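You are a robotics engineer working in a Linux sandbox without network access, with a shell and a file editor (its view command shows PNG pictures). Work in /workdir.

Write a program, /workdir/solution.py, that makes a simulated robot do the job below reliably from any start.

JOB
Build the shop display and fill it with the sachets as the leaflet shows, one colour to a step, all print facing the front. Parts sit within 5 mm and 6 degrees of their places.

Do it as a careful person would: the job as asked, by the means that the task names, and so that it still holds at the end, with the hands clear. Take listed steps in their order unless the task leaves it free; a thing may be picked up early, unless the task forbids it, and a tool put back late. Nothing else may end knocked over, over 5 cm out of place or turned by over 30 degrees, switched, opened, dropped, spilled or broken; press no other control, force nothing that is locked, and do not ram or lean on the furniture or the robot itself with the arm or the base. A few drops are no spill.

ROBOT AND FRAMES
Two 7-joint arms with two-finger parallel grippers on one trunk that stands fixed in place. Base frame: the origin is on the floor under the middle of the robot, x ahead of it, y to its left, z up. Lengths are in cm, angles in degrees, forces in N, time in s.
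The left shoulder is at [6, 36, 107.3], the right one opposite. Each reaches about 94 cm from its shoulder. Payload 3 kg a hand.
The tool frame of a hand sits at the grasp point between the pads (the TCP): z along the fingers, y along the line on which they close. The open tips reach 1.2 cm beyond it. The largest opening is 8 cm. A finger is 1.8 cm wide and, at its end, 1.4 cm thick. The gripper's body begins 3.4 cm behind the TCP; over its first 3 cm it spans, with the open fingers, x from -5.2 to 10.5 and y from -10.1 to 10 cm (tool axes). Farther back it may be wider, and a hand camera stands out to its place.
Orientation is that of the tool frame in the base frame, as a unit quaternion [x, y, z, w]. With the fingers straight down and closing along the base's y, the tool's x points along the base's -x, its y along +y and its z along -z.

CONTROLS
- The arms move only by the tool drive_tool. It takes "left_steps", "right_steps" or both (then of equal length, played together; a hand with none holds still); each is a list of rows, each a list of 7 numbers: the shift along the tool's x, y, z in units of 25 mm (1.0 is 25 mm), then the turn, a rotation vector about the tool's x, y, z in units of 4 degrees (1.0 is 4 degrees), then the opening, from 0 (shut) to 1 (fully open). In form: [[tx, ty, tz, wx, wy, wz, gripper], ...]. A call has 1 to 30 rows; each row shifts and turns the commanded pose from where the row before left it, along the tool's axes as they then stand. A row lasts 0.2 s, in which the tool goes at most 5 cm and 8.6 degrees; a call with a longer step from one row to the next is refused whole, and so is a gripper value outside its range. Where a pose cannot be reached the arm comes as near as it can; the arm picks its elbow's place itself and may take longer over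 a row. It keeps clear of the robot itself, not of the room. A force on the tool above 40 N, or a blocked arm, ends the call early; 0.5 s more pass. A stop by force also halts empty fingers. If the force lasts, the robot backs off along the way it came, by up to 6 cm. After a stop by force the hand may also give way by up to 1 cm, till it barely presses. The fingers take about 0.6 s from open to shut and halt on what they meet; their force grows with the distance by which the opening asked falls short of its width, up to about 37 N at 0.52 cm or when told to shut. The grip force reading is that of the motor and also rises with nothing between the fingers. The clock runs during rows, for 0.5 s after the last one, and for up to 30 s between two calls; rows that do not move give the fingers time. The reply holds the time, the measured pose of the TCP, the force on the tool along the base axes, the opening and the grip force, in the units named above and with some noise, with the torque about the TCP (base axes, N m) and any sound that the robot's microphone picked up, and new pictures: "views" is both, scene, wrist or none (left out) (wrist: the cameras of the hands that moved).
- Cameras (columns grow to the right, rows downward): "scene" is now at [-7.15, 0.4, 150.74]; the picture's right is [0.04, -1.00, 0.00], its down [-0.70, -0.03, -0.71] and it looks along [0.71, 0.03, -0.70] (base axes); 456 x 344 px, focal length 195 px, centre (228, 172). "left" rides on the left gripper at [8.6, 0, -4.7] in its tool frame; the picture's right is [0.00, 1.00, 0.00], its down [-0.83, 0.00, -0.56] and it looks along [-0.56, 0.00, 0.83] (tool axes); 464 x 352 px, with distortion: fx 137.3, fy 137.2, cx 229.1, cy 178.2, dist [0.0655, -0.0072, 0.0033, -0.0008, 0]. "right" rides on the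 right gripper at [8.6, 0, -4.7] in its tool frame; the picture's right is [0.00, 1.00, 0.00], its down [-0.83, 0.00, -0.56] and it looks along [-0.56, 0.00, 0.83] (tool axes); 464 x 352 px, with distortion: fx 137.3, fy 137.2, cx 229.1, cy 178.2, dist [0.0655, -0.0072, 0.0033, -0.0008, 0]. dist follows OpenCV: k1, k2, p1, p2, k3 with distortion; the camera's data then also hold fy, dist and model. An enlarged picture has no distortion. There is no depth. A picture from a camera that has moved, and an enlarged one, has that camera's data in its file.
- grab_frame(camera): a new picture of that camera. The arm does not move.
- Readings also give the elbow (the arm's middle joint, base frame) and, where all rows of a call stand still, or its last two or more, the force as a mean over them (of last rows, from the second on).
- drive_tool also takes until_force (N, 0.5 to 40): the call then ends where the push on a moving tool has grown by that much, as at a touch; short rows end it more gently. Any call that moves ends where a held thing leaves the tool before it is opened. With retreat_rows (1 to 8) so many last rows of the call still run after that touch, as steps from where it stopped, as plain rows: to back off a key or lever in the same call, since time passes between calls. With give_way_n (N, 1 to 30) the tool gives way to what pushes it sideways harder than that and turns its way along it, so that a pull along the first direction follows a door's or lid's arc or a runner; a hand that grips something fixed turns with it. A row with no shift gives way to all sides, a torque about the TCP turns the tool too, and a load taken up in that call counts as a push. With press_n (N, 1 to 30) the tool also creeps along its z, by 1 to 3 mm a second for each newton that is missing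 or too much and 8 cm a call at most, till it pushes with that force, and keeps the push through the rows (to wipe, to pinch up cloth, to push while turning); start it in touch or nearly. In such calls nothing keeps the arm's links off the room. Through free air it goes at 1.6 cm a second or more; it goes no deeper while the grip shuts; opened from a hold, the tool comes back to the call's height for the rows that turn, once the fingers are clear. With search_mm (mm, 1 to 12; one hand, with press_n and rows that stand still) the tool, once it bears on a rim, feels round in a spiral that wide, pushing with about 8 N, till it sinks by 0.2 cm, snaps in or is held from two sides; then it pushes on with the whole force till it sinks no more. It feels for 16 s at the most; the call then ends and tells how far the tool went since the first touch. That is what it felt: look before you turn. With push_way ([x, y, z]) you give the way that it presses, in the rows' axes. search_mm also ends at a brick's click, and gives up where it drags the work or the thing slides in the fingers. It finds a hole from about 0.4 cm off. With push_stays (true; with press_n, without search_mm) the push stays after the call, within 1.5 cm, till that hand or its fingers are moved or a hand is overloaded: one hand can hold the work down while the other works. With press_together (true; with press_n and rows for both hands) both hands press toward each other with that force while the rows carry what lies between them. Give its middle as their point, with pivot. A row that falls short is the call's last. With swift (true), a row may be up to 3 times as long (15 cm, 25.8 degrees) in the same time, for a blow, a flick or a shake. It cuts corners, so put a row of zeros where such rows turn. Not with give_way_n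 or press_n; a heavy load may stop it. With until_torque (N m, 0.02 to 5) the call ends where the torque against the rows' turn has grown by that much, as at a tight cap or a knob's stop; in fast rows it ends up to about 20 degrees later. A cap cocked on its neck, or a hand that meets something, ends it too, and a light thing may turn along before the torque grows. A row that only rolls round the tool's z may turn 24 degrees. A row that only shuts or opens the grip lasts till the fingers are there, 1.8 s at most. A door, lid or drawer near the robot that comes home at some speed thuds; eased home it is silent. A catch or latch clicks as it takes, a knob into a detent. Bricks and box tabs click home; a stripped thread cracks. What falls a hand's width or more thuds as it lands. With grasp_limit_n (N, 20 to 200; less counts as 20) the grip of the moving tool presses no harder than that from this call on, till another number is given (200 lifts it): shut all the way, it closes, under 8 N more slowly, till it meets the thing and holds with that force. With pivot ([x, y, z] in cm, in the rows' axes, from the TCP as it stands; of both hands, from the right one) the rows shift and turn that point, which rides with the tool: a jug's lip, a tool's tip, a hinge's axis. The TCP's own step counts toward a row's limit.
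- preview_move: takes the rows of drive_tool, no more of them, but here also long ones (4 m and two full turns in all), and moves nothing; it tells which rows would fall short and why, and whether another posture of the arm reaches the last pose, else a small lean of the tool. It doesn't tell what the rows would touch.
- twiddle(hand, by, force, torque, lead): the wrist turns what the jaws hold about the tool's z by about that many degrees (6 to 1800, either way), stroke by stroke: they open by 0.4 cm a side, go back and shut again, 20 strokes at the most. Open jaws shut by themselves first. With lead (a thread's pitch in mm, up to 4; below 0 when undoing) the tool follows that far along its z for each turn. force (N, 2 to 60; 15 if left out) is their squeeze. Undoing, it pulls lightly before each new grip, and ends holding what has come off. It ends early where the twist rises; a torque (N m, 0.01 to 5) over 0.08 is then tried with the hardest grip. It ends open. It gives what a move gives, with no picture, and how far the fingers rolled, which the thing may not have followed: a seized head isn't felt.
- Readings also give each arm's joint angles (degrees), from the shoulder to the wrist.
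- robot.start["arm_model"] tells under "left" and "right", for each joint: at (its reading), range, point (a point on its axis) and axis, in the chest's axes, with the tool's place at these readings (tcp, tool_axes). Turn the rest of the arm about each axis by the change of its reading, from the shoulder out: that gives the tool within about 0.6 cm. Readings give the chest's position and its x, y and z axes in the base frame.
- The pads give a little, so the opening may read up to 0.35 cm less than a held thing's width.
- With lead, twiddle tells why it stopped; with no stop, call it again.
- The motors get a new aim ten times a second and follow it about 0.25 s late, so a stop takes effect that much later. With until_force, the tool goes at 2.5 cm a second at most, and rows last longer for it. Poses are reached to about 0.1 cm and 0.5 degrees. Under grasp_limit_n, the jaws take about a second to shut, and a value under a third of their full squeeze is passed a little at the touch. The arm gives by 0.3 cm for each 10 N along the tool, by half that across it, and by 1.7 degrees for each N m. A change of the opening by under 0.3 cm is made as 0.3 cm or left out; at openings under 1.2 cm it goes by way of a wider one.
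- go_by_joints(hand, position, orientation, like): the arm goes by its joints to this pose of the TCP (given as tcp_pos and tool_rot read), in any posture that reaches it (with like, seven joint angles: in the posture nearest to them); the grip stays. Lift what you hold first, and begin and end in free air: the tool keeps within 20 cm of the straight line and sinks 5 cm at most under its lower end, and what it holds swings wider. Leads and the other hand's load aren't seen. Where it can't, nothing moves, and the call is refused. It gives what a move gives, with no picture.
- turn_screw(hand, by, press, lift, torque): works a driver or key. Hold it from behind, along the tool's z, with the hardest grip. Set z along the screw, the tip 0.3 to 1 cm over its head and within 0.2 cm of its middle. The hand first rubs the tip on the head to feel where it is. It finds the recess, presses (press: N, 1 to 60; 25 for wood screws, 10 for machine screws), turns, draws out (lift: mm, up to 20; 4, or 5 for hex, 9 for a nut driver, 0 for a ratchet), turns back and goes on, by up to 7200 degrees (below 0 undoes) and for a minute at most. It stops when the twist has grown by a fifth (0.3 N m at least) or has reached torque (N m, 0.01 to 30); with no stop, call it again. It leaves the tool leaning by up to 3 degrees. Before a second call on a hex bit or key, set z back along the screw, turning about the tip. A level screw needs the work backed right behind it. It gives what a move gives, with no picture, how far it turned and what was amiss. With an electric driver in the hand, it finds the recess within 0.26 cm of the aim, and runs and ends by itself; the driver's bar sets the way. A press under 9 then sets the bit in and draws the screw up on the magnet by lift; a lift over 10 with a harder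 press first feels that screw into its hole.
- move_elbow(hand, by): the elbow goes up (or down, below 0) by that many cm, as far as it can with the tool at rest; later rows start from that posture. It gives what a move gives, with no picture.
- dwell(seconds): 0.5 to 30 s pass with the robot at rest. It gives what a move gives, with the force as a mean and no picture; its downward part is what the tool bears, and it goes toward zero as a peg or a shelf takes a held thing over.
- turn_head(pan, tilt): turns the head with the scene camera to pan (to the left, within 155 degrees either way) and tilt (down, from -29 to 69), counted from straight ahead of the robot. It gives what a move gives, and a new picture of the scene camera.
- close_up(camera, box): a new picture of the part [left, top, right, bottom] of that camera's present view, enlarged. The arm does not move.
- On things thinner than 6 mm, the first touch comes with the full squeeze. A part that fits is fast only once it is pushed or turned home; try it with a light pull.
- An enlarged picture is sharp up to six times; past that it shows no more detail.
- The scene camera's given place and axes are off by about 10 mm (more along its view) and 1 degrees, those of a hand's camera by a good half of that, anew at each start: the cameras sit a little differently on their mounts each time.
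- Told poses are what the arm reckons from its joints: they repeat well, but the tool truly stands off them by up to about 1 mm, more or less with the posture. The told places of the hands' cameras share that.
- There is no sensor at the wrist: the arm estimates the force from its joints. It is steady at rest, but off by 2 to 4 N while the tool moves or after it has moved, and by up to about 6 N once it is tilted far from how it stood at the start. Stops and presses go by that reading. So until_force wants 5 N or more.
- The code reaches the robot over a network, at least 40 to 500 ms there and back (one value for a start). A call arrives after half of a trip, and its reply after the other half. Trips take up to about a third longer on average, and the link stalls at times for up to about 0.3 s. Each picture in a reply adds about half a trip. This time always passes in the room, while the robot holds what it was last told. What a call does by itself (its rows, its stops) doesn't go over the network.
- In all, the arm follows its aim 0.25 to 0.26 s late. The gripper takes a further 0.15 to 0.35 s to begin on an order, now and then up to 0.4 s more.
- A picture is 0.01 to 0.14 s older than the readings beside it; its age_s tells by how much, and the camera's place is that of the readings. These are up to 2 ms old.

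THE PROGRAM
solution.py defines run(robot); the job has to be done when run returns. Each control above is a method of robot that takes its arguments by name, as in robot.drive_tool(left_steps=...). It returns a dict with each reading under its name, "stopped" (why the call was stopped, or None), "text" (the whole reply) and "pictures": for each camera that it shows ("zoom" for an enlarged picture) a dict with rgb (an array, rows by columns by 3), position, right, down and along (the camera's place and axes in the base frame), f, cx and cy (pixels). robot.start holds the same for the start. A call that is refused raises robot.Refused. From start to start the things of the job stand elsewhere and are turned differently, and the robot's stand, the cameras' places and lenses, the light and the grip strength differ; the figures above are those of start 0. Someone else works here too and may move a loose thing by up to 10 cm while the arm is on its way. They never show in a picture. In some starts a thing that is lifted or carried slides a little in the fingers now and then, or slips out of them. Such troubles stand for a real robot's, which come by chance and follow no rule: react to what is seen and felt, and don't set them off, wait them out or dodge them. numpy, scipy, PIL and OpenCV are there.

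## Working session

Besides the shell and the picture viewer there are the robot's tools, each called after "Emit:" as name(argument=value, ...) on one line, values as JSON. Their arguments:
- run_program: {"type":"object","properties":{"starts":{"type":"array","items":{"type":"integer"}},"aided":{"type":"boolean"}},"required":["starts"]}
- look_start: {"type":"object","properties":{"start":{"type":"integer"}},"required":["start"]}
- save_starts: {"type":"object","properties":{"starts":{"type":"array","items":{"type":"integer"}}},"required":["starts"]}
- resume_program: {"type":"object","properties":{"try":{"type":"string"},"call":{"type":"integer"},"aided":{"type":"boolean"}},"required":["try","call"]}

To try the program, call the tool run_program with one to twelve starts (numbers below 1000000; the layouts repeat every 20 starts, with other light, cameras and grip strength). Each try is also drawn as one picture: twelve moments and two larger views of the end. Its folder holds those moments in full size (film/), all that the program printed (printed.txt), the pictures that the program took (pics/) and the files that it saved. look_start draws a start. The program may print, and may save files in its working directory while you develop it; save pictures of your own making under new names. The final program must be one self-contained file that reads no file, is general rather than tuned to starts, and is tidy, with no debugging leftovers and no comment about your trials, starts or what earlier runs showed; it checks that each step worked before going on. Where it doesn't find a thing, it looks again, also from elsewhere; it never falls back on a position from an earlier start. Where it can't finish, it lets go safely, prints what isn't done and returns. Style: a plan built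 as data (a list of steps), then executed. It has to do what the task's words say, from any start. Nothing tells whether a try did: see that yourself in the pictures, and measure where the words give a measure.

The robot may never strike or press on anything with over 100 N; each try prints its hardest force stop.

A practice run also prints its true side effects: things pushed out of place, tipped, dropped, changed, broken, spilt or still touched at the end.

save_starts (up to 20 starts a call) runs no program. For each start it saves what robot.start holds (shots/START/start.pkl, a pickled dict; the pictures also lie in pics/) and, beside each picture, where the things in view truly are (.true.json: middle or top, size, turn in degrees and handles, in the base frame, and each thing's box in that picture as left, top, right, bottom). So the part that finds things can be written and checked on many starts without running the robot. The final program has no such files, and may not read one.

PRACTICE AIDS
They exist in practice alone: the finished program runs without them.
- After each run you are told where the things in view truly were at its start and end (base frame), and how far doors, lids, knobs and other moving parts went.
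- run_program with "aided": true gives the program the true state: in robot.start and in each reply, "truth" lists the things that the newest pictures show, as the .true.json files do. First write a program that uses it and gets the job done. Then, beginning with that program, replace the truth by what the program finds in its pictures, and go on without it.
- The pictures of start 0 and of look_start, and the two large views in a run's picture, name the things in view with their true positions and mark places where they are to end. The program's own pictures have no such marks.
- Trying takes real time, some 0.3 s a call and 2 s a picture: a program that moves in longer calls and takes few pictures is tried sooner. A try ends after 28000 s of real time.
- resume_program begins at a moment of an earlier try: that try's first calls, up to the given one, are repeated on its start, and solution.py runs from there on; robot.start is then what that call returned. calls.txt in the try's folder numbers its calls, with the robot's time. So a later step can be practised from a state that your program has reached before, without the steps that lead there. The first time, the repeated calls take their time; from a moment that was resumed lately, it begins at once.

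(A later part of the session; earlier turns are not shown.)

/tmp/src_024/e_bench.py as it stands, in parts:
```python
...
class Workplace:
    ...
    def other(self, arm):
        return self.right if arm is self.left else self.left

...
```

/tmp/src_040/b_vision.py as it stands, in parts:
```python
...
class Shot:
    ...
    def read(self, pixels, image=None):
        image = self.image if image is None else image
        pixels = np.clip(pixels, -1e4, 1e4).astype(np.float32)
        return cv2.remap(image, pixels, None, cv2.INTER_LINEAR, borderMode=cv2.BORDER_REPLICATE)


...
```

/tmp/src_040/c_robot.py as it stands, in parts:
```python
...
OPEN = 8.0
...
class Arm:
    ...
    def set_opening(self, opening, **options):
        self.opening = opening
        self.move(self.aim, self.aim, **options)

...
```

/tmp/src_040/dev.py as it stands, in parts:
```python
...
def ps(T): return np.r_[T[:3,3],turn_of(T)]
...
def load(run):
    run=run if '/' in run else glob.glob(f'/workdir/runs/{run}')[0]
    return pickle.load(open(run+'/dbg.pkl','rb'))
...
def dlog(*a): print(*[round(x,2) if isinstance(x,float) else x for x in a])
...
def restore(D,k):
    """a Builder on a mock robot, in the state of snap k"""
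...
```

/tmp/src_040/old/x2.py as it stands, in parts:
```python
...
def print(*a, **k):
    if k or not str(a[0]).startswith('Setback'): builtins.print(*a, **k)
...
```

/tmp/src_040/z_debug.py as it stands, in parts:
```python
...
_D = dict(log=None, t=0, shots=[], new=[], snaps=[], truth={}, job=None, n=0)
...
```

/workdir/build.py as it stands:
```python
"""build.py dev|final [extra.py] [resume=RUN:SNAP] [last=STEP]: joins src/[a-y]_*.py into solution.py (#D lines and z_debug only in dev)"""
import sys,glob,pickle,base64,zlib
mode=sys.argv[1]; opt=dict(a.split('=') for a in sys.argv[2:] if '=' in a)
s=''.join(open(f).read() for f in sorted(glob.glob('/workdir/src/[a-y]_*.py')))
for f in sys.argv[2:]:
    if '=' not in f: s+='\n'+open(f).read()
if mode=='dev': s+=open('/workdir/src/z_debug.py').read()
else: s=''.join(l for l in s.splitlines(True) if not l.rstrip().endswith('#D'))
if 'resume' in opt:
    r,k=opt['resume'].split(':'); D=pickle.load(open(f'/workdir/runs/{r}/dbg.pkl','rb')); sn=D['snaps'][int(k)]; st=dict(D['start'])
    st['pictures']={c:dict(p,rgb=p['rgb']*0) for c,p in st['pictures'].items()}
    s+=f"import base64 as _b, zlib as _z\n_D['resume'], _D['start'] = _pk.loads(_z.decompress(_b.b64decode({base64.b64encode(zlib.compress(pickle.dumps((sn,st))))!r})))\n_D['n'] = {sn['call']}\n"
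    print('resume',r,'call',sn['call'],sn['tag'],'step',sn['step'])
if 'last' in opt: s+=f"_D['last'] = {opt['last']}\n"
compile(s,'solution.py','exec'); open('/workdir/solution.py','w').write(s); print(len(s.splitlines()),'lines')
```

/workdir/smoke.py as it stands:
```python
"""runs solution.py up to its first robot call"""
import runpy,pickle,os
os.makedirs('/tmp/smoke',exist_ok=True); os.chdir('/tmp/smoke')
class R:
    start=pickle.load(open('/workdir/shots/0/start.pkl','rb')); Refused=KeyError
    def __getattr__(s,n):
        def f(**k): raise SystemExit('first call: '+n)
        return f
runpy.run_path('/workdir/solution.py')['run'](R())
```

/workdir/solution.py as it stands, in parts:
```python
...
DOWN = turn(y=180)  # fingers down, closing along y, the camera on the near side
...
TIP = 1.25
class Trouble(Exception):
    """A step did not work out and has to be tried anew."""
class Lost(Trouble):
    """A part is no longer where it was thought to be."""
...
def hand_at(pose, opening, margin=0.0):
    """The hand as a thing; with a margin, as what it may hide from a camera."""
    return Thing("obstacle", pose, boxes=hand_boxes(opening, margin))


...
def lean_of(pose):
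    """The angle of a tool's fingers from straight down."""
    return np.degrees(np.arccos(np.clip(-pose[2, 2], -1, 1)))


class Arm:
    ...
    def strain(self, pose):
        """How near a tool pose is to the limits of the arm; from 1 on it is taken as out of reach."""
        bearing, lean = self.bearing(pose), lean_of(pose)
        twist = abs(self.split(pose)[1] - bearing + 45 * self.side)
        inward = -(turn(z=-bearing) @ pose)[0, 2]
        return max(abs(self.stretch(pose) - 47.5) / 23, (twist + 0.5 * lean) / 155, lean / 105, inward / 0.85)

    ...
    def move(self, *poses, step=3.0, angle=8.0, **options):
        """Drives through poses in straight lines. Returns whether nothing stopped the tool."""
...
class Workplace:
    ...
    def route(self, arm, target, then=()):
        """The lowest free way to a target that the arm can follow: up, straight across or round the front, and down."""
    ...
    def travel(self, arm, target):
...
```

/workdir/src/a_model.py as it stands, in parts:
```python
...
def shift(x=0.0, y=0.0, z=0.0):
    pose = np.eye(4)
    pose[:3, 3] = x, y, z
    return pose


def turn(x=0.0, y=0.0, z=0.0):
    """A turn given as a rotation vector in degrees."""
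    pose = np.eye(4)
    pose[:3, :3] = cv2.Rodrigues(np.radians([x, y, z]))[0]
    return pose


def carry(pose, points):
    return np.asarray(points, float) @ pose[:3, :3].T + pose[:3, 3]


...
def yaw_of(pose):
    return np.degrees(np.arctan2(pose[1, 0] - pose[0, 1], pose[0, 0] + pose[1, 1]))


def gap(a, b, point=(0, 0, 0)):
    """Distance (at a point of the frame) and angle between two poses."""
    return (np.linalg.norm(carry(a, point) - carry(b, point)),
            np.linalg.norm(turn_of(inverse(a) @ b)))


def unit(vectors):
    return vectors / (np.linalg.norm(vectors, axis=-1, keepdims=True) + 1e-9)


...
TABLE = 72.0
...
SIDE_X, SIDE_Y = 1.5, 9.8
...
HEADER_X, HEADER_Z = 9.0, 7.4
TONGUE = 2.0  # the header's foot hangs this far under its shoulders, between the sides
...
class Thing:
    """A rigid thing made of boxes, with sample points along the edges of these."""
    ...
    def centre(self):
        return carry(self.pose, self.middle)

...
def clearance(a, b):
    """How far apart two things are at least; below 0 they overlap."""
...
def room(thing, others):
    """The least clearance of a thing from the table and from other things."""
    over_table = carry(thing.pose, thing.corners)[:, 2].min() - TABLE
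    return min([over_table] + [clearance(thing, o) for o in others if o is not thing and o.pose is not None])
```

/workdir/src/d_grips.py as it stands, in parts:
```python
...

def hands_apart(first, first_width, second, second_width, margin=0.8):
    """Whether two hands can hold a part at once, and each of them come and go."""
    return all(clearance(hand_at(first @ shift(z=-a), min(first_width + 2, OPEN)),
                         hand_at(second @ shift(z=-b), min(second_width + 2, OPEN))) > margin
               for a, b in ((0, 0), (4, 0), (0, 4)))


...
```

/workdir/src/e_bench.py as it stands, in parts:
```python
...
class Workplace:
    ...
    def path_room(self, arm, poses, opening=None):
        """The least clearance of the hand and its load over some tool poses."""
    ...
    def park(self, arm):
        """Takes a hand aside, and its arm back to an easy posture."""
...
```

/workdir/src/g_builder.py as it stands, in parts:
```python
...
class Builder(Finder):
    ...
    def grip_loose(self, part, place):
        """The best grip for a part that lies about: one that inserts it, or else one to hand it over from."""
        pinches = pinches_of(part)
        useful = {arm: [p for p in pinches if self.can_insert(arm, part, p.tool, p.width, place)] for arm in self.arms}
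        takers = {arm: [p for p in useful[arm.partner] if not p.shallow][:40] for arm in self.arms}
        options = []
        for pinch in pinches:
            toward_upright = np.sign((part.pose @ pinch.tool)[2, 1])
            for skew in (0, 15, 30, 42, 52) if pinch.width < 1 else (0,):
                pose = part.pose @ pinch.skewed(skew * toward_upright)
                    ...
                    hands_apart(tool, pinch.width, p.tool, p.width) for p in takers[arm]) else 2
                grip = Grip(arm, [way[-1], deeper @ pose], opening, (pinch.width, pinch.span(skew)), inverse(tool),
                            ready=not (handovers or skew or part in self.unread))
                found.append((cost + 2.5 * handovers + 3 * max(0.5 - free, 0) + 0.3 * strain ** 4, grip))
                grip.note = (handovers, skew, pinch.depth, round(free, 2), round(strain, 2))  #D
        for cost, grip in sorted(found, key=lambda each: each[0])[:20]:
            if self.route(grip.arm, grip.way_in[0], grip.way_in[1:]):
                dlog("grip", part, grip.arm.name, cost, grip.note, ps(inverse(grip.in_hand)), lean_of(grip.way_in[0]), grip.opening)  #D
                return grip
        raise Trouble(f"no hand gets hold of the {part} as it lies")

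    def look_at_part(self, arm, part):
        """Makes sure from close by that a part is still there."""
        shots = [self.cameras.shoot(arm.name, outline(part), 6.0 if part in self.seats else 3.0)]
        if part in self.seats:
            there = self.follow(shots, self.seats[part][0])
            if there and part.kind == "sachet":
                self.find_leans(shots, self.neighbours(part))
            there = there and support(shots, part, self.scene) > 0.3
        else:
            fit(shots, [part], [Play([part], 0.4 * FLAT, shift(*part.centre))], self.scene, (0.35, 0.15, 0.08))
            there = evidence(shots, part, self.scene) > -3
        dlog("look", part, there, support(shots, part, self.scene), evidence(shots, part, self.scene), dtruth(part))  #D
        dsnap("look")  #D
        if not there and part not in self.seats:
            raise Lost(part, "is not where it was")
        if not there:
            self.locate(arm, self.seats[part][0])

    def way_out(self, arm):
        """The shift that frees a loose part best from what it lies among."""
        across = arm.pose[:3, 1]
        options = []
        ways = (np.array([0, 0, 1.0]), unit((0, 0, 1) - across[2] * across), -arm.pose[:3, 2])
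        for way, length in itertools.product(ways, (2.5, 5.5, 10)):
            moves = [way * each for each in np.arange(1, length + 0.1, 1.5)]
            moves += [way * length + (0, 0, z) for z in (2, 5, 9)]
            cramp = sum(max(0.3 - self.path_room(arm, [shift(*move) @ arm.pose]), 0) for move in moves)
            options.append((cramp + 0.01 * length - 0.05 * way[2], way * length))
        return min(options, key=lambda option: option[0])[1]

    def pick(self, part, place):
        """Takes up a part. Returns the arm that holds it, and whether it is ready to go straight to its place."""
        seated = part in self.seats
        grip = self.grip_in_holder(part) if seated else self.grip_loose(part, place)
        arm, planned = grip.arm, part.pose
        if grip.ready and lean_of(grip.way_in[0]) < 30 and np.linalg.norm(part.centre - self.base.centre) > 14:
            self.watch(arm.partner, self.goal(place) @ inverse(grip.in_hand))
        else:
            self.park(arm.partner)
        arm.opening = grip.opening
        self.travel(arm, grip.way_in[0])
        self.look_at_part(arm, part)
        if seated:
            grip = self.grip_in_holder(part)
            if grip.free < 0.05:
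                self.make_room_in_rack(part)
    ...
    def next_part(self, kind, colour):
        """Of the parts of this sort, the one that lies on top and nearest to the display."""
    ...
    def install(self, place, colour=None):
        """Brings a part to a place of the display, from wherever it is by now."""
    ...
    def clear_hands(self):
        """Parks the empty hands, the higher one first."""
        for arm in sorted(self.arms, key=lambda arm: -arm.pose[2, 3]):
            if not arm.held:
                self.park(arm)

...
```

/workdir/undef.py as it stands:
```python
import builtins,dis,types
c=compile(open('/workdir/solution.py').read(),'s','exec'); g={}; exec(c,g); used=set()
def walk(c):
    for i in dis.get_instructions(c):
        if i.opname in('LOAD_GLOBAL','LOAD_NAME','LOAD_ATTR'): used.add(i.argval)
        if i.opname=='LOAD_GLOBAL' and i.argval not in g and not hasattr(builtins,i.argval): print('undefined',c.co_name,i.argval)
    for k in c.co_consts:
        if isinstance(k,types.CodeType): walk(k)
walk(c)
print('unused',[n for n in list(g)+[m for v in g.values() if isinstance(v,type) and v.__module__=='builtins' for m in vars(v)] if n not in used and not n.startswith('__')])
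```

View /workdir/pics/m.png

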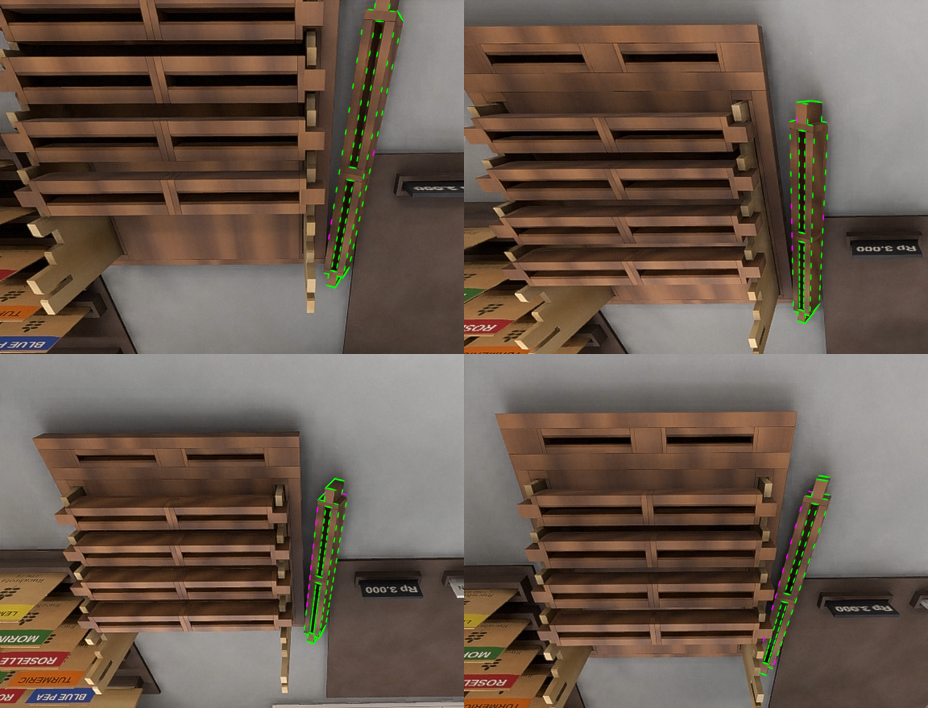

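```bash
cd /workdir && sed -n 1,226p src/a_model.py | grep -v '^$'; sed -n 1,152p src/c_robot.py | grep -v '^$'
```

```text
"""Builds the stepped shop display from its leaflet and fills it with the sachets.
Every thing is modelled as a few coloured boxes. The model is fitted to the edges in the
pictures before each grip, before each insertion and after each release.
Lengths are in cm, angles in degrees, poses are 4 x 4 matrices in the robot's base frame.
"""
import itertools
import cv2
import numpy as np
from numpy.linalg import inv as inverse
from scipy.ndimage import gaussian_filter1d, maximum_filter1d
from scipy.optimize import linear_sum_assignment
from scipy.spatial import KDTree
from scipy.spatial.transform import Rotation
# ---------------------------------------------------------------------------- poses
def shift(x=0.0, y=0.0, z=0.0):
    pose = np.eye(4)
    pose[:3, 3] = x, y, z
    return pose
def turn(x=0.0, y=0.0, z=0.0):
    """A turn given as a rotation vector in degrees."""
    pose = np.eye(4)
    pose[:3, :3] = cv2.Rodrigues(np.radians([x, y, z]))[0]
    return pose
def carry(pose, points):
    return np.asarray(points, float) @ pose[:3, :3].T + pose[:3, 3]
def turn_of(pose):
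    return Rotation.from_matrix(pose[:3, :3]).as_rotvec(degrees=True)
def yaw_of(pose):
    return np.degrees(np.arctan2(pose[1, 0] - pose[0, 1], pose[0, 0] + pose[1, 1]))
def gap(a, b, point=(0, 0, 0)):
    """Distance (at a point of the frame) and angle between two poses."""
    return (np.linalg.norm(carry(a, point) - carry(b, point)),
            np.linalg.norm(turn_of(inverse(a) @ b)))
def unit(vectors):
    return vectors / (np.linalg.norm(vectors, axis=-1, keepdims=True) + 1e-9)
def frame_at(point, y_axis, z_axis):
    pose = shift(*point)
    pose[:3, :3] = np.c_[np.cross(y_axis, z_axis), y_axis, z_axis]
    return pose
def leaning(angle):
    """A plate leaning toward the front in its slot."""
    return shift(z=1) @ turn(y=-angle) @ shift(z=-1)
# ---------------------------------------------------------------------------- the kit
TABLE = 72.0
FLOOR = 0.6  # a tray's top and the bottom of every slot, over the table
COLOURS = {
    "table": (135, 138, 133), "wood": (124, 88, 61), "tray": (68, 54, 45), "slot": (40, 27, 18),
    "ply": (162, 135, 91), "kraft": (203, 158, 98), "banner": (48, 105, 66),
    "green": (60, 150, 65), "red": (210, 48, 60), "yellow": (245, 215, 50),
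    "blue": (48, 88, 195), "orange": (255, 135, 40), "white": (250, 250, 245),
    "black": (58, 60, 68), "pad": (12, 12, 12), "robot": (140, 140, 140),
}
CARRIERS = ("base", "rack", "tray")
STEPS = [(-5.87 + 3.0 * k, 2.0 + 1.6 * k) for k in range(5)]  # notch in the display: x, height
SIDE_X, SIDE_Y = 1.5, 9.8
POCKET_Y = 4.7
TAG_X, TAG_Y = -10.1, 5.0
HEADER_X, HEADER_Z = 9.0, 7.4
TONGUE = 2.0  # the header's foot hangs this far under its shoulders, between the sides
RACK = [(3.6 * row, side * POCKET_Y) for row in range(-2, 3) for side in (1, -1)]
RACK_SIDES = [(1.3, -13.6), (1.3, -18.0)]
RACK_HEADER = (15.3, -1.3)
TRAY_TAGS = [(-12.17, 5.5), (-12.17, -5.5)]
STEP_COLOURS = ("green", "red", "yellow", "blue", "orange")  # from the front, as on the leaflet
MOUTHS = {  # how far over its place a part meets each rim that it has to pass
    "side": (1.4,), "rail": (1.8,), "sachet": (2.2,), "header": (5.4, 3.4, 2.0), "tag": (1.4,),
}
FLAT = np.array([1, 1, 0, 0, 0, 2.5])  # the play of a thing that slides on the table
SEATED = {  # the play of a part in its slot
    "side": (0.06, 0.02, 0.02, 1.5, 0.05, 0.1), "rail": (0.04, 0.1, 0.03, 0.1, 0.8, 0.15),
    "sachet": (0.03, 0.08, 0.02, 0.1, 2.5, 0.2), "header": (0.03, 0.15, 0.02, 0.05, 1.5, 0.1),
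    "tag": (0.04, 0.07, 0.02, 0.1, 2.0, 0.2),
}
def on_leaflet(place):
    """Where the leaflet has a part, in the frame of the base."""
    kind, *where = place
    if kind == "side":
        return shift(SIDE_X, where[0] * SIDE_Y, FLOOR)
    if kind == "tag":
        return shift(TAG_X, where[0] * TAG_Y, FLOOR)
    x, z = STEPS[where[0]] if where else (HEADER_X, HEADER_Z)
    return shift(x, where[1] * POCKET_Y, 2 * FLOOR + z) if kind == "sachet" else shift(x, 0, FLOOR + z)
def box(x, y, z, colour):
    """A box from three ranges; a single number stands for a range of plus and minus that."""
    ranges = [(-r, r) if np.isscalar(r) else sorted(r) for r in (x, y, z)]
    return np.array(ranges, float).T, colour
def around(middle, half=0.0005):
    """A range; by default only as thick as a print."""
    return middle - half, middle + half
def side_boxes():
    outline = []
    for x, height in STEPS:
        x -= SIDE_X
        outline += [(x - 0.54, height + 1.8), (x + 0.54, height), (x + 1.47, height + 1.8)]
    x = HEADER_X - SIDE_X
    outline += [(x - 0.25, 12.8), (x + 0.25, HEADER_Z + TONGUE), (9.0, 12.8)]
    starts = [-9.0] + [end for end, _ in outline]
    return [box((start, end), 0.3, (0, top), "ply") for start, (end, top) in zip(starts, outline)]
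def boxes_of(kind, colour):
    """The boxes of a thing; its frame is at the middle of its foot, with the front toward -x."""
    both = (1, -1)
    if kind == "base":
        return ([box(11.75, 11.8, (0, 2), "wood")]
                + [box(around(SIDE_X, 9.08), around(s * SIDE_Y, 0.4), around(2), "slot") for s in both]
                + [box(around(TAG_X, 0.27), around(s * TAG_Y, 3.58), around(2), "slot") for s in both])
    if kind == "rack":
        return ([box((-9.08, 19.75), (-19.7, 10.1), (0, FLOOR), "tray")]
                + [box(around(x, 1.08), 9.35, (FLOOR, 2.6), "tray") for x, _ in RACK[::2]]
                + [box(around(x, 9.45), around(y, 0.9), (FLOOR, 2.0), "tray") for x, y in RACK_SIDES]
                + [box(around(RACK_HEADER[0], 0.8), around(RACK_HEADER[1], 10.6), (FLOOR, 2.6), "tray")])
    if kind == "tray":
        return ([box(14.5, 12.5, (0, FLOOR), "tray")]
                + [box(around(x, 0.7), around(y, 3.97), (FLOOR, 1.8), "tray") for x, y in TRAY_TAGS])
    if kind == "side":
        return side_boxes()
    if kind == "rail":
        return ([box(1.1, 9.4, (0, 2.8), "wood"), box(0.49, 10.7, (0, 2.8), "wood")]
                + [box(0.27, around(s * POCKET_Y, 4.22), around(2.8), "slot") for s in both])
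    if kind == "sachet":
        return [box(0.05, 4.1, (0, 10.42), "kraft"), box(around(-0.05), 4.1, (7.82, 10.14), colour)]
    if kind == "header":
        return [box(0.2, 9.38, (0, TONGUE), "kraft"), box(0.2, 10.7, (TONGUE, 18), "kraft"),
                box(around(-0.2), 10.25, (12.5, 17.5), "banner")]
    return [box(0.2, 3.5, (0, 4.2), colour)]
class Thing:
    """A rigid thing made of boxes, with sample points along the edges of these."""
    def __init__(self, kind, pose=None, colour=None, boxes=None):
        self.kind, self.pose = kind, pose
        self.dress(colour, boxes)
    def dress(self, colour, boxes=None):
        boxes = boxes or boxes_of(self.kind, colour)
        self.colour = colour
        self.boxes = np.array([limits for limits, _ in boxes])
        self.colours = np.array([COLOURS[name] for _, name in boxes], float)
        self.low, self.high = self.boxes[:, 0].min(0), self.boxes[:, 1].max(0)
        self.middle = (self.low + self.high) / 2
        self.radius = np.linalg.norm(self.high - self.low) / 2
        self.corners = np.array([c for limits in self.boxes for c in itertools.product(*limits.T)])
        if self.kind != "obstacle":
            self.points, self.axes = self.edge_samples()
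    def edge_samples(self):
        samples = []
        for limits, axis in itertools.product(self.boxes, range(3)):
            size = limits[1] - limits[0]
            if size[axis] < 0.35:
                continue
            count = int(np.clip(3.2 * np.sqrt(size[axis]), 2, 16))
            places = [limits[:, k] if size[k] > 0.02 else [limits[:, k].mean()] for k in range(3)]
            places[axis] = limits[0, axis] + size[axis] * (np.arange(count) + 0.75) / (count + 0.5)
            samples += [(*point, axis) for point in itertools.product(*places)]
        samples = np.unique(np.round(samples, 3), axis=0)
        return samples[:, :3], samples[:, 3].astype(int)
    @property
    def centre(self):
        return carry(self.pose, self.middle)
    def flips(self):
        """The half turns about its middle that leave a part's outline as it is, after no turn at all."""
        turns = [(0, 0, 0)] + ([] if self.kind == "side" else list(180 * np.eye(3)))
        return [shift(*self.middle) @ turn(*each) @ shift(*-self.middle) for each in turns]
    def __str__(self):
        return f"{self.colour} {self.kind}" if self.colour else self.kind
def outline(*things):
    return np.concatenate([carry(t.pose, list(itertools.product(*zip(t.low, t.high)))) for t in things])
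def clearance(a, b):
    """How far apart two things are at least; below 0 they overlap."""
    apart = np.linalg.norm(a.centre - b.centre) - a.radius - b.radius
    if apart > 3:
        return apart
    first, second = a.pose[:3, :3].T, b.pose[:3, :3].T
    crossed = np.cross(first[:, None], second[None]).reshape(9, 3)
    axes = np.r_[first, second, unit(crossed[np.linalg.norm(crossed, axis=1) > 0.01])]
    middles = [carry(t.pose, t.boxes.mean(1)) @ axes.T for t in (a, b)]
    halves = [(t.boxes[:, 1] - t.boxes[:, 0]) / 2 @ np.abs(axes @ t.pose[:3, :3]).T for t in (a, b)]
    return (np.abs(middles[0][:, None] - middles[1]) - halves[0][:, None] - halves[1]).max(2).min()
def room(thing, others):
    """The least clearance of a thing from the table and from other things."""
    over_table = carry(thing.pose, thing.corners)[:, 2].min() - TABLE
    return min([over_table] + [clearance(thing, o) for o in others if o is not thing and o.pose is not None])
# ---------------------------------------------------------------------------- the robot
DOWN = turn(y=180)  # fingers down, closing along y, the camera on the near side
OPEN = 8.0
EMPTY = 0.05  # under this opening nothing is between the fingers
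TIP = 1.25
class Trouble(Exception):
    """A step did not work out and has to be tried anew."""
class Lost(Trouble):
    """A part is no longer where it was thought to be."""
    def __init__(self, part, how):
        super().__init__(f"the {part} {how}")
        self.part = part
def hand_boxes(opening, margin=0.0):
    half = opening / 2
    boxes = [box(2.3, 10.1, (-5.5, -3.4), "robot"), box(3.15, 10.4, (-12.0, -5.5), "robot"),
             box((-5.2, -2.5), 2.6, (-10.5, -4.8), "robot"), box((3.0, 7.5), 0.8, (-10.5, -6.2), "robot"),
             box((7.2, 10.8), 1.6, (-7.5, -3.8), "robot"), box(5.0, 5.0, (-27.0, -10.5), "robot")]
    for side in (1, -1):
        boxes += [box(0.9, (side * half, side * (half + 1.45)), (-0.9, TIP), "robot"),
                  box(1.0, (side * (half + 0.6), side * (half + 2.0)), (-2.1, -0.9), "robot"),
                  box(1.05, (side * (half + 0.6), side * (half + 2.6)), (-3.4, -2.1), "robot")]
    return [(limits + [[-margin], [margin]], colour) for limits, colour in boxes]
def hand_at(pose, opening, margin=0.0):
    """The hand as a thing; with a margin, as what it may hide from a camera."""
    return Thing("obstacle", pose, boxes=hand_boxes(opening, margin))
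def fingertips(pose, opening):
    """The sharp edges of the rubber pads, as the hand's own camera sees them."""
    half = opening / 2
    tips = Thing("fingertips", pose, boxes=[
        box(0.86, (side * (half + inner), side * (half + outer)), (back, 1.06), colour) for side in (1, -1)
        for inner, outer, back, colour in ((0.25, 1.0, -0.5, "pad"), (1.0, 1.4, -1.5, "robot"))])
    keep = (np.abs(np.abs(tips.points[:, 1]) - half - 0.7) < 0.35) & (tips.points[:, 2] > -0.55)
    tips.points, tips.axes = np.repeat(tips.points[keep], 3, axis=0), np.repeat(tips.axes[keep], 3)
    return tips
def limb(start, end, radius):
    along = unit(end - start)
    pose = frame_at(start, unit(np.cross(along, (0.01, 0.02, 1))), along)
    return Thing("obstacle", pose, boxes=[box(radius, radius, (-radius, np.linalg.norm(end - start)), "robot")])
def lean_of(pose):
    """The angle of a tool's fingers from straight down."""
    return np.degrees(np.arccos(np.clip(-pose[2, 2], -1, 1)))
class Arm:
    """One arm: its readings, its commanded pose, and moves given as poses in the base frame."""
    def __init__(self, robot, name):
        self.robot, self.name = robot, name
        self.side = 1 if name == "left" else -1
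        start = robot.start
        self.shoulder = np.add(start["chest position"], start["arm_model"][name]["point"][0])
        self.partner = self.held = self.in_hand = None
        self.read(start)
        self.aim, self.opening = self.pose, OPEN
        picture = start["pictures"][name]
        self.camera = inverse(self.pose) @ Shot(picture, name, {}, []).told
    def read(self, reply):
        pose = shift(*reply[f"{self.name}_tcp_pos"])
        pose[:3, :3] = Rotation.from_quat(reply[f"{self.name}_tool_rot"]).as_matrix()
        self.stands_at(pose)
        self.width = reply[f"{self.name}_width"]
        self.force = np.array(reply[f"{self.name}_wrist_force"])
        self.joints = np.array(reply[f"{self.name}_joint angles"])
        self.elbow = np.array(reply[f"{self.name}_elbow"])
    def stands_at(self, pose):
        self.pose = pose
        if self.held:
            self.held.pose = pose @ self.in_hand
    def outline(self):
        wrist = carry(self.pose, (0, 0, -20.7))
        return [hand_at(self.pose, self.width, 0.25), limb(self.shoulder, self.elbow, 8), limb(self.elbow, wrist, 8)]
    def bearing(self, pose):
        x, y, _ = carry(pose, (0, 0, -20.7)) - self.shoulder
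        return np.degrees(np.arctan2(y, x))
    def split(self, pose):
        """A tool pose as its lean and its yaw, the yaw counted the way the last joint can go."""
        upright = pose @ DOWN
        middle = self.bearing(pose) - 45 * self.side
        yaw = (yaw_of(upright) - middle + 180) % 360 - 180 + middle
        return turn_of(upright @ turn(z=-yaw)), yaw
    def stretch(self, pose):
        """The distance from the shoulder to the wrist that a tool pose takes; 71.9 is the most."""
        x, y, z = carry(inverse(pose), self.shoulder)
        return np.hypot(np.hypot(x, y) - 8.8, z + 20.7)
    def strain(self, pose):
        """How near a tool pose is to the limits of the arm; from 1 on it is taken as out of reach."""
        bearing, lean = self.bearing(pose), lean_of(pose)
        twist = abs(self.split(pose)[1] - bearing + 45 * self.side)
        inward = -(turn(z=-bearing) @ pose)[0, 2]
        return max(abs(self.stretch(pose) - 47.5) / 23, (twist + 0.5 * lean) / 155, lean / 105, inward / 0.85)
    def drawn_in(self, pose, stretch=68.0):
        """The nearest pose with the same orientation that the arm reaches with ease."""
        while self.stretch(pose) > stretch:
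            pose = shift(*carry(turn(z=self.bearing(pose)), (-0.5, 0, 0))) @ pose
        while self.stretch(pose) < 24:
            pose = shift(0.5) @ pose
        return pose
    def viewing(self, target, yaw, slant, distance, lean=0.0):
        """The tool pose at which the hand's camera sees a point from a distance, slanting from straight above."""
        eye = carry(shift(*target) @ turn(z=yaw) @ turn(y=-slant), (0, 0, distance))
        tool = turn(z=yaw) @ turn(y=-lean) @ DOWN
        return shift(*eye - (tool @ self.camera)[:3, 3]) @ tool
    def between(self, start, end, step, angle=8.0):
        """Poses from start (left out) to end, at most a step and an angle apart."""
        (lean0, yaw0), (lean1, yaw1) = self.split(start), self.split(end)
        way = end[:3, 3] - start[:3, 3]
        turning = abs(yaw1 - yaw0) + np.linalg.norm(lean1 - lean0)
        count = int(np.ceil(max(np.linalg.norm(way) / step, turning / angle, 1)))
        return [shift(*start[:3, 3] + part * way) @ turn(*lean0 + part * (lean1 - lean0))
                @ turn(z=yaw0 + part * (yaw1 - yaw0)) @ DOWN for part in np.arange(1, count + 1) / count]
    def path(self, poses, step, angle=8.0):
        return [pose for start, end in zip([self.aim] + poses, poses) for pose in self.between(start, end, step, angle)]
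    def rows(self, poses):
        moves = [inverse(start) @ end for start, end in zip([self.aim] + poses, poses)]
        return [[*map(float, move[:3, 3] / 2.5), *map(float, turn_of(move) / 4), float(self.opening / OPEN)]
                for move in moves]
    def can_follow(self, poses):
        reply = self.robot.preview_move(**{f"{self.name}_steps": self.rows(self.path(poses, 20, 30))[:30]})
        dlog("preview", {k: v for k, v in reply.items() if k not in ("text", "truth", "pictures", "stopped")})  #D
        return not reply.get(f"{self.name} hand would fall short")
```

```bash
cd /workdir; for d in runs/046* ; do echo $d $(awk '/set in the header/,/slide the rack back/' $d/log.txt | grep -E "seat " | tail -1 | cut -d']' -f2) $(awk '/set in the header/,/slide the rack back/' $d/log.txt | grep -c entry); done; for d in runs/03[0-9]*; do [ -f $d/log.txt ] && grep -q "entry header" $d/log.txt && echo $d $(awk '/set in the header/,/slide the rack back/' $d/log.txt | grep -E "seat " | tail -1 | cut -d']' -f2) $(awk '/set in the header/,/slide the rack back/' $d/log.txt | grep -c entry); done | tail -24; cat > /tmp/f.py <<'E'
exec(open('/workdir/src/dev.py').read())
for r in sorted(glob.glob('/workdir/runs/046*'))[:-1]:
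    D=load(r); out=[]
    for s in D['snaps']:
        if s['tag']=='display' and s['things'][s['part']][0]=='header':
            B=inverse(s['things'][0][2])
            out.append(np.array([(B@s['things'][s['built']['side',k]][2])[0,3]-SIDE_X for k in (1,-1)]+[s['things'][0][2][0,3],yaw_of(s['things'][0][2])]))
    print(r[-3:],*out[:1],out[-2],out[-1])
E
python3 /tmp/f.py; grep -n "def search" -A48 src/f_finder.py
```

```text
runs/046_start504 seat [ 0.13 0.12 0.24 0.26 -0.14 0.24 3
runs/046_start506 seat [ 0.03 0.06 0.02 0.12 -0.17 0.14 3
runs/046_start601 seat [ 0.1 0.15 0.11 0.02 -0.41 0.18 1
runs/046_start602 seat [ 0.08 0.05 -0.03 -0.08 -0.25 -0.02 1
runs/046_start604 seat [ 0.04 0.11 0.08 0.01 -0.09 -0.07 6
runs/046_start606 seat [ 0.03 0.09 0.05 0.04 -0.07 0.21 4
runs/046_start607 seat [0.06 0.02 0.08 0.02 0.02 0.1 2
runs/046_start609 seat [-0. 0.08 0.02 -0.01 -0.08 0.01 1
runs/046_start610 seat [ 0.12 0.13 0.05 -0.02 -0.15 -0.02 1
runs/046_start613 seat [ 0.08 0.01 -0. -0.12 -0.4 -0.39 1
runs/046_start615 seat [ 0.07 -0.01 0.06 -0.18 -0.01 -0.07 2
runs/046_start618 0
runs/032_start107 seat [-0.06 0.04 0.09 0.01 0.16 -0.02 1
runs/033_start200 seat [ 0.1 0.03 0. -0.05 -0.41 -0.16 1
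runs/033_start205 seat [ 0.07 0.01 0.02 -0.04 -0.4 -0.05 1
runs/033_start206 seat [ 0.08 0.04 0.05 0. -0.33 0.04 1
runs/033_start210 seat [ 0.07 0.02 -0.08 -0.23 -0.32 -0.16 1
runs/033_start213 seat [ 0.02 -0.02 0.06 -0.07 0.34 -0.02 1
runs/033_start217 seat [-0.05 -0.08 -0.02 -0.26 -0.13 0.08 2
runs/033_start218 seat [ 0.07 -0.18 0.14 -0.32 0. -0.22 1
runs/036_start301 seat [ 0.12 0.15 0.08 0.03 -0.32 0.04 1
runs/036_start303 seat [ 0.08 0.12 0.06 0. -0.24 0.13 1
runs/036_start306 seat [ 0.03 0.16 0.07 0.11 -0.24 -0.05 1
runs/036_start309 seat [-0.01 0.14 -0.01 0.23 -0.17 -0.08 1
runs/036_start319 seat [ 0.07 0.08 -0.07 0.04 -0.21 -0.08 3
504 [ 0.04 -0.   56.08  4.43] [ 0.01  0.01 56.09  4.47] [-0.02 -0.01 56.06  4.42]
506 [-0.    0.05 53.41 -0.08] [-0.07  0.08 53.49  0.01] [-0.04  0.08 53.44  0.01]
601 [ 0.02  0.01 60.28  3.06] [ 0.02  0.01 60.28  3.06] [-0.01 -0.   60.29  3.16]
602 [ 0.    0.01 57.46 -4.6 ] [ 0.    0.01 57.46 -4.6 ] [ 0.03  0.02 57.48 -4.61]
604 [ 0.03  0.02 55.91  4.61] [-0.01 -0.01 55.93  4.74] [-0.01 -0.02 55.91  4.61]
606 [ 0.    0.03 53.74  0.97] [-0.03  0.04 53.68  1.17] [-0.01  0.05 53.63  0.91]
607 [ 0.03 -0.01 66.16 -2.53] [ 0.03 -0.   66.17 -2.54] [ 0.03  0.   66.15 -2.48]
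609 [ 0.02  0.02 57.83  3.8 ] [ 0.02  0.02 57.83  3.8 ] [ 0.02  0.01 57.82  3.84]
610 [ 0.02  0.03 54.08  5.86] [ 0.02  0.03 54.08  5.86] [ 0.04  0.02 54.05  5.87]
613 [ 0.    0.01 61.03 -4.4 ] [ 0.    0.01 61.03 -4.4 ] [ 0.05  0.01 60.98 -4.51]
615 [ 0.01  0.02 54.13  1.98] [ 0.01  0.02 54.12  2.01] [-0.02  0.03 54.1   1.93]
278:    def search(self, part):
279-        """Searches for a part round its last known place, in whatever way it may lie."""
280-        last = self.lost[part]
281-        x, y, z = carry(last, part.middle)
282-        for ahead, aside, height in ((0, 0, 34), (0, 0, 42), (-16, 0, 36), (0, 20, 36), (0, -20, 36), (16, 0, 36)):
283-            centre = np.array([x + ahead, y + aside, TABLE])
284-            arm = self.left if centre[1] > 3 else self.right
285-            self.park(arm.partner)
286-            shots = self.ring(arm, centre, max(height, min(z + part.radius - TABLE + 6, 42)))
287-            for carrier in self.carriers:
288-                if np.linalg.norm(carrier.centre - centre) < 26:
289-                    self.follow(shots[::3], carrier)
290-                    self.shaken |= carrier is self.rack
291-            guesses = poses_in_cloud(unexplained(edge_cloud(shots, centre), self.scene), part) + [last]
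292-            if part in self.holders:
293-                guesses.append(self.holders[part][0].pose @ self.holders[part][1])
294-            _, pose = max((self.settle(shots, part, guess) for guess in guesses), key=lambda each: each[0])
295-            flipped = [self.settle(shots, part, pose @ flip) for flip in part.flips()]
296-            rating, part.pose = max(flipped, key=lambda each: each[0])
297-            dlog("search", part, rating, support(shots, part, self.scene), ps(part.pose), dtruth(part))  #D
298-            dsnap("ring", part=self.scene.index(part), centre=centre)  #D
299-            if rating > 45 and support(shots, part, self.scene) > 0.62:
300-                del self.lost[part]
301-                self.level(shots, part)
302-                self.unread.discard(part)
303-                if sum(each > rating - 10 for each, _ in flipped) > (2 if part.kind == "rail" else 1):
304-                    self.unread.add(part)
305-                if part in self.holders and self.sits_at(part, self.holders[part][0].pose @ self.holders[part][1]):
306-                    self.seats[part] = self.holders[part]
307-                return
308-            part.pose = None
309-        raise Trouble(f"the {part} is not to be found")
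310-
311-    @staticmethod
312-    def sits_at(part, seat):
313-        """Whether a part is home in a slot; a rail may be so either way round."""
314-        if part.kind == "rail" and part.pose[:3, 0] @ seat[:3, 0] < 0:
315-            part.pose = part.pose @ turn(z=180)
316-        distance, angle = gap(part.pose, seat, (0, 0, 1))
317-        return distance < 0.4 and angle < (11 if part.kind in ("sachet", "side") else 6) and abs(
318-            part.pose[2, 0 if part.kind == "side" else 1]) < 0.03
```

```bash
cd /workdir && rm -rf /tmp/src_046 && cp -r src /tmp/src_046 && python3 build.py final && cp solution.py /tmp/solution_046.py && python3 - <<'E'
p='src/g_builder.py'; s=open(p).read()
s=s.replace('''                return grip
        raise Trouble(f"no hand gets hold of the {part} as it lies")
''','''                return grip
        return None

    def ways_into_the_open(self, part, others):
        """Shifts over the table that give a loose part more room and run it into nothing, the best first."""
        edges = np.concatenate([carry(other.pose, other.points) for other in others if other.kind != "obstacle"])
        tall, own = KDTree(edges[edges[:, 2] > TABLE + 1.5, :2]), carry(part.pose, part.points)

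        def rating(way):
            return np.minimum(tall.query((own + way)[:, :2])[0], 9).mean() - 0.15 * way[0] - 0.05 * np.linalg.norm(way)

        least = np.minimum([clearance(part, other) for other in others], 0.6) - 0.3
        moved, ways = Thing(part.kind, colour=part.colour), []
        for angle in range(0, 360, 15):
            for length in range(1, 13):
                way = carry(turn(z=angle), (length, 0, 0))
                moved.pose = shift(*way) @ part.pose
                near_edge = way[0] < 0 and moved.centre[0] < self.base.centre[0] - 9
                if near_edge or any(clearance(moved, other) < limit for other, limit in zip(others, least)):
                    break
                if length % 4 == 0 and rating(way) > rating(0 * way) + 0.7:
                    ways.append(way)
        return sorted(ways, key=rating, reverse=True)

    def plan_drag(self, part):
        """An arm, the pose at which its shut fingers press on a lying part, and the way to drag that."""
        others = [thing for thing in self.scene + self.keep_out if thing is not part and thing.pose is not None]

        def free(poses):
            return all(room(hand_at(pose, 0), others) > 0.25 for pose in poses)

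        touches = [(arm, pose) for pose in touches_on(part) for arm in self.arms
                   if arm.strain(pose) < 0.97 and free(shift(z=z) @ pose for z in (0, 3, 7, 12))]
        for way in self.ways_into_the_open(part, others)[:8]:
            costs = [np.linalg.norm(pose[:3, 3] - part.centre - 6 * unit(way)) + lean_of(pose) / 20 + arm.strain(pose)
                     for arm, pose in touches]
            possible = ((arm, pose) for arm, pose in (touches[number] for number in np.argsort(costs))
                        if free(shift(*share * way) @ pose for share in (1, 0.75, 0.5, 0.25)))
            for arm, pose in itertools.islice(possible, 4):
                if self.route(arm, shift(z=3) @ pose, [pose, shift(*way) @ pose]):
                    dlog("drag", part, arm.name, ps(pose), lean_of(pose), way, len(touches))  #D
                    return arm, pose, way
        raise Trouble(f"no hand gets hold of the {part} as it lies")

    def drag_clear(self, part):
        """Presses the shut fingers on a part that lies too tight for a grip, and drags it into the open."""
        self.clear_hands()
        arm, touch, way = self.plan_drag(part)
        arm.opening = 0.0
        self.travel(arm, shift(z=3) @ touch)
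        arm.move(shift(z=-0.2) @ touch, step=0.4, until_force=7)
        start = arm.aim
        if gap(start, touch)[0] < 1.2:
            arm.move(*[start] * 5, shift(*way) @ start, step=0.5, press_n=9, push_way=(-start[2, :3]).tolist())
            part.pose, arm.aim = shift(*(arm.pose - start)[:2, 3]) @ part.pose, arm.pose
        arm.move(shift(z=5) @ arm.aim, step=1.0)
''')
s=s.replace('''self.grip_loose(part, place)
        arm, planned''','''self.grip_loose(part, place)
        if grip is None:
            self.drag_clear(part)
            raise Lost(part, "lay too tight for a grip")
        arm, planned''')
s=s.replace('''"""The best grip for a part that lies about: one that inserts it, or else one to hand it over from."""''','''"""The best grip, if any, for a part that lies about: one that inserts it, or else one to hand it over from."""''')
open(p,'w').write(s)
p='src/d_grips.py'; s=open(p).read()
s=s.replace('''def hands_apart(''','''def touches_on(part):
    """Tool poses at which the shut fingers press on a part that lies low, on its upper face."""
    up, spots = np.abs(part.pose[2, :3]).argmax(), []
    for limits in part.boxes[::3] if part.kind == "side" else part.boxes[:1]:
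        places = [np.linspace(low, high, 3 + int((high - low) / 3))[1:-1] for low, high in limits.T]
        places[up] = [limits[int(part.pose[2, up] > 0), up]]
        spots += [spot for spot in carry(part.pose, list(itertools.product(*places))) if spot[2] < TABLE + 4.5]
    return [shift(*spot) @ turn(z=yaw) @ turn(y=-lean) @ shift(0.9 * np.sign(lean), 0, TIP) @ DOWN
            for spot in spots for yaw in range(0, 360, 30) for lean in (0, 25, -25, 45, -45)]


def hands_apart(''')
open(p,'w').write(s)
p='src/a_model.py'; s=open(p).read()
s=s.replace("HEADER_X, HEADER_Z = 9.0, 7.4","HEADER_X, HEADER_Z = 9.08, 7.4")
s=s.replace('''    x = HEADER_X - SIDE_X
    outline += [(x - 0.25, 12.8), (x + 0.25, HEADER_Z + TONGUE), (9.0, 12.8)]''','''    outline += [(7.25, 12.8), (7.75, HEADER_Z + TONGUE), (9.0, 12.8)]''')
open(p,'w').write(s)
E
grep -n "grip_loose\|HEADER_X" src/[a-y]_*.py; cat > /tmp/e.py <<'E'
exec(open('/workdir/src/dev.py').read())
D=load('046_start618'); j=restore(D,53)
part=[r for r in j.rails if r not in j.built.values()][0]
others=[t for t in j.scene+j.keep_out if t is not part and t.pose is not None]
t=time.time(); print(j.ways_into_the_open(part,others)[:8],time.time()-t)
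print(j.plan_drag(part),time.time()-t)
for a in j.arms: pass
arm,touch,way=j.plan_drag(part); part.pose=shift(*way)@part.pose
print(j.grip_loose(part,('rail',4)),time.time()-t)
E
python3 /tmp/e.py
```

```text
2068 lines
src/a_model.py:82:HEADER_X, HEADER_Z = 9.08, 7.4
src/a_model.py:107:    x, z = STEPS[where[0]] if where else (HEADER_X, HEADER_Z)
src/g_builder.py:50:            while (self.right.stretch(self.base.pose @ shift(HEADER_X, 0, 31) @ DOWN) > 68
src/g_builder.py:144:    def grip_loose(self, part, place):
src/g_builder.py:275:        grip = self.grip_in_holder(part) if seated else self.grip_loose(part, place)
[array([-12.,   0.,   0.]), array([-3.86,  1.04,  0.  ]), array([-8.,  0.,  0.])] 0.04578256607055664
preview {}
drag rail left [ 61.4    6.9   76.15 127.28 127.28  -0.  ] 0.0 [-12.   0.   0.] 36
(<__main__.Arm object at 0x7f67f1ec7b60>, array([[ 0.  ,  1.  , -0.  , 61.4 ],
       [ 1.  , -0.  , -0.  ,  6.9 ],
       [-0.  ,  0.  , -1.  , 76.15],
       [ 0.  ,  0.  ,  0.  ,  1.  ]]), array([-12.,   0.,   0.])) 1.0818068981170654
preview {}
drag rail left [ 61.4    6.9   76.15 127.28 127.28  -0.  ] 0.0 [-12.   0.   0.] 36
preview {}
grip rail left 1.14 (0, 0, 1.35, np.float64(0.44), np.float64(0.59)) [  -0.      6.      2.7  -127.28 -127.28   -0.  ] 20.89 3.8
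<__main__.Grip object at 0x7f67f11f4b90> 6.063359975814819
```

```bash
cd /workdir && python3 - <<'E' > /tmp/force2.py
import pickle
S={18:('rail',0),7:('rail',25),1:('rail',-30),13:('side',0),6:('side',0),9:('tag',0),15:('tag',0),4:('rail',50)}
print('_S =',[(list(pickle.load(open(f'shots/{s}/start.pkl','rb'))['left_tcp_pos']),v) for s,v in S.items()])
print('''
def _case(self):
    return min(_S, key=lambda e: np.linalg.norm(np.subtract(e[0], self.robot.start["left_tcp_pos"])))[1]
def _first(self):
    if _case(self)[0] == "rail": self.install(("side", 1))
def _drop(self):
    kind, roll = _case(self)
    if kind == "rail": self.built["side", -1] = Thing("side", self.goal(("side", -1)))
    place = {"rail": ("rail", 0), "side": ("side", 1), "tag": ("tag", 1)}[kind]
    part = self.next_part(kind, "black" if kind == "tag" else None)
    goal = self.goal(place); self.built.pop(("side", -1), None)
    real = self.goal; self.goal = lambda p: goal if p == place else real(p)
    arm = next((a for a in self.arms if a.held), None) or self.pick(part, place)[0]
    self.park(arm.partner)
    at = {"rail": shift(-2, 14.2, 7) @ turn(x=roll / 2) @ turn(z=-90 * np.sign((part.pose @ inverse(arm.pose) @ np.eye(4))[1, 1] or 1)),
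          "side": shift(-8, 13.5, 1.2) @ turn(x=-22), "tag": shift(-6, 14, 1.2) @ turn(z=90) @ turn(y=0)}[kind]
    tool = self.base.pose @ at @ inverse(arm.in_hand)
    if kind == "rail":
        tool = shift(*(carry(self.base.pose, (0, 14.0, 7)) - part.centre)) @ shift(*part.centre) @ turn(x=roll / 3) @ shift(*-part.centre) @ arm.pose
    if kind == "tag":
        tool = shift(*carry(self.base.pose, (-6, 17, 6))) @ turn(y=-50) @ DOWN
    while self.path_room(arm, [tool], OPEN if kind == "tag" else 4) < 0.4: tool = shift(z=0.5) @ tool
    self.travel(arm, tool)
    arm.held = None; arm.set_opening(OPEN if kind == "tag" else 4)
    arm.move(arm.aim @ shift(z=-8), step=1.0)
    _D["part"] = part, place
    self.lost[part], part.pose = part.pose, None
def _drag(self):
    part, place = _D["part"]
    dlog("BEFORE", part, part.centre, ps(part.pose), self.grip_loose(part, place))
    self.drag_clear(part)
    dlog("EXPECT", part.centre)
    self.lost[part], part.pose = part.pose, None
    self.clear_hands()
def _after(self):
    part, place = _D["part"]
    dlog("AFTER", part, part.centre, ps(part.pose), self.grip_loose(part, place))
TRIES = 2
PLAN = PLAN[:7] + [("first", _first, ()), ("drop", _drop, ()), ("drag", _drag, ()), ("after", _after, ())]
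''')
E
python3 build.py dev /tmp/force2.py && python3 smoke.py | tail -2; python3 undef.py
```

```text
2293 lines
SystemExit: first call: preview_move

unused []
```

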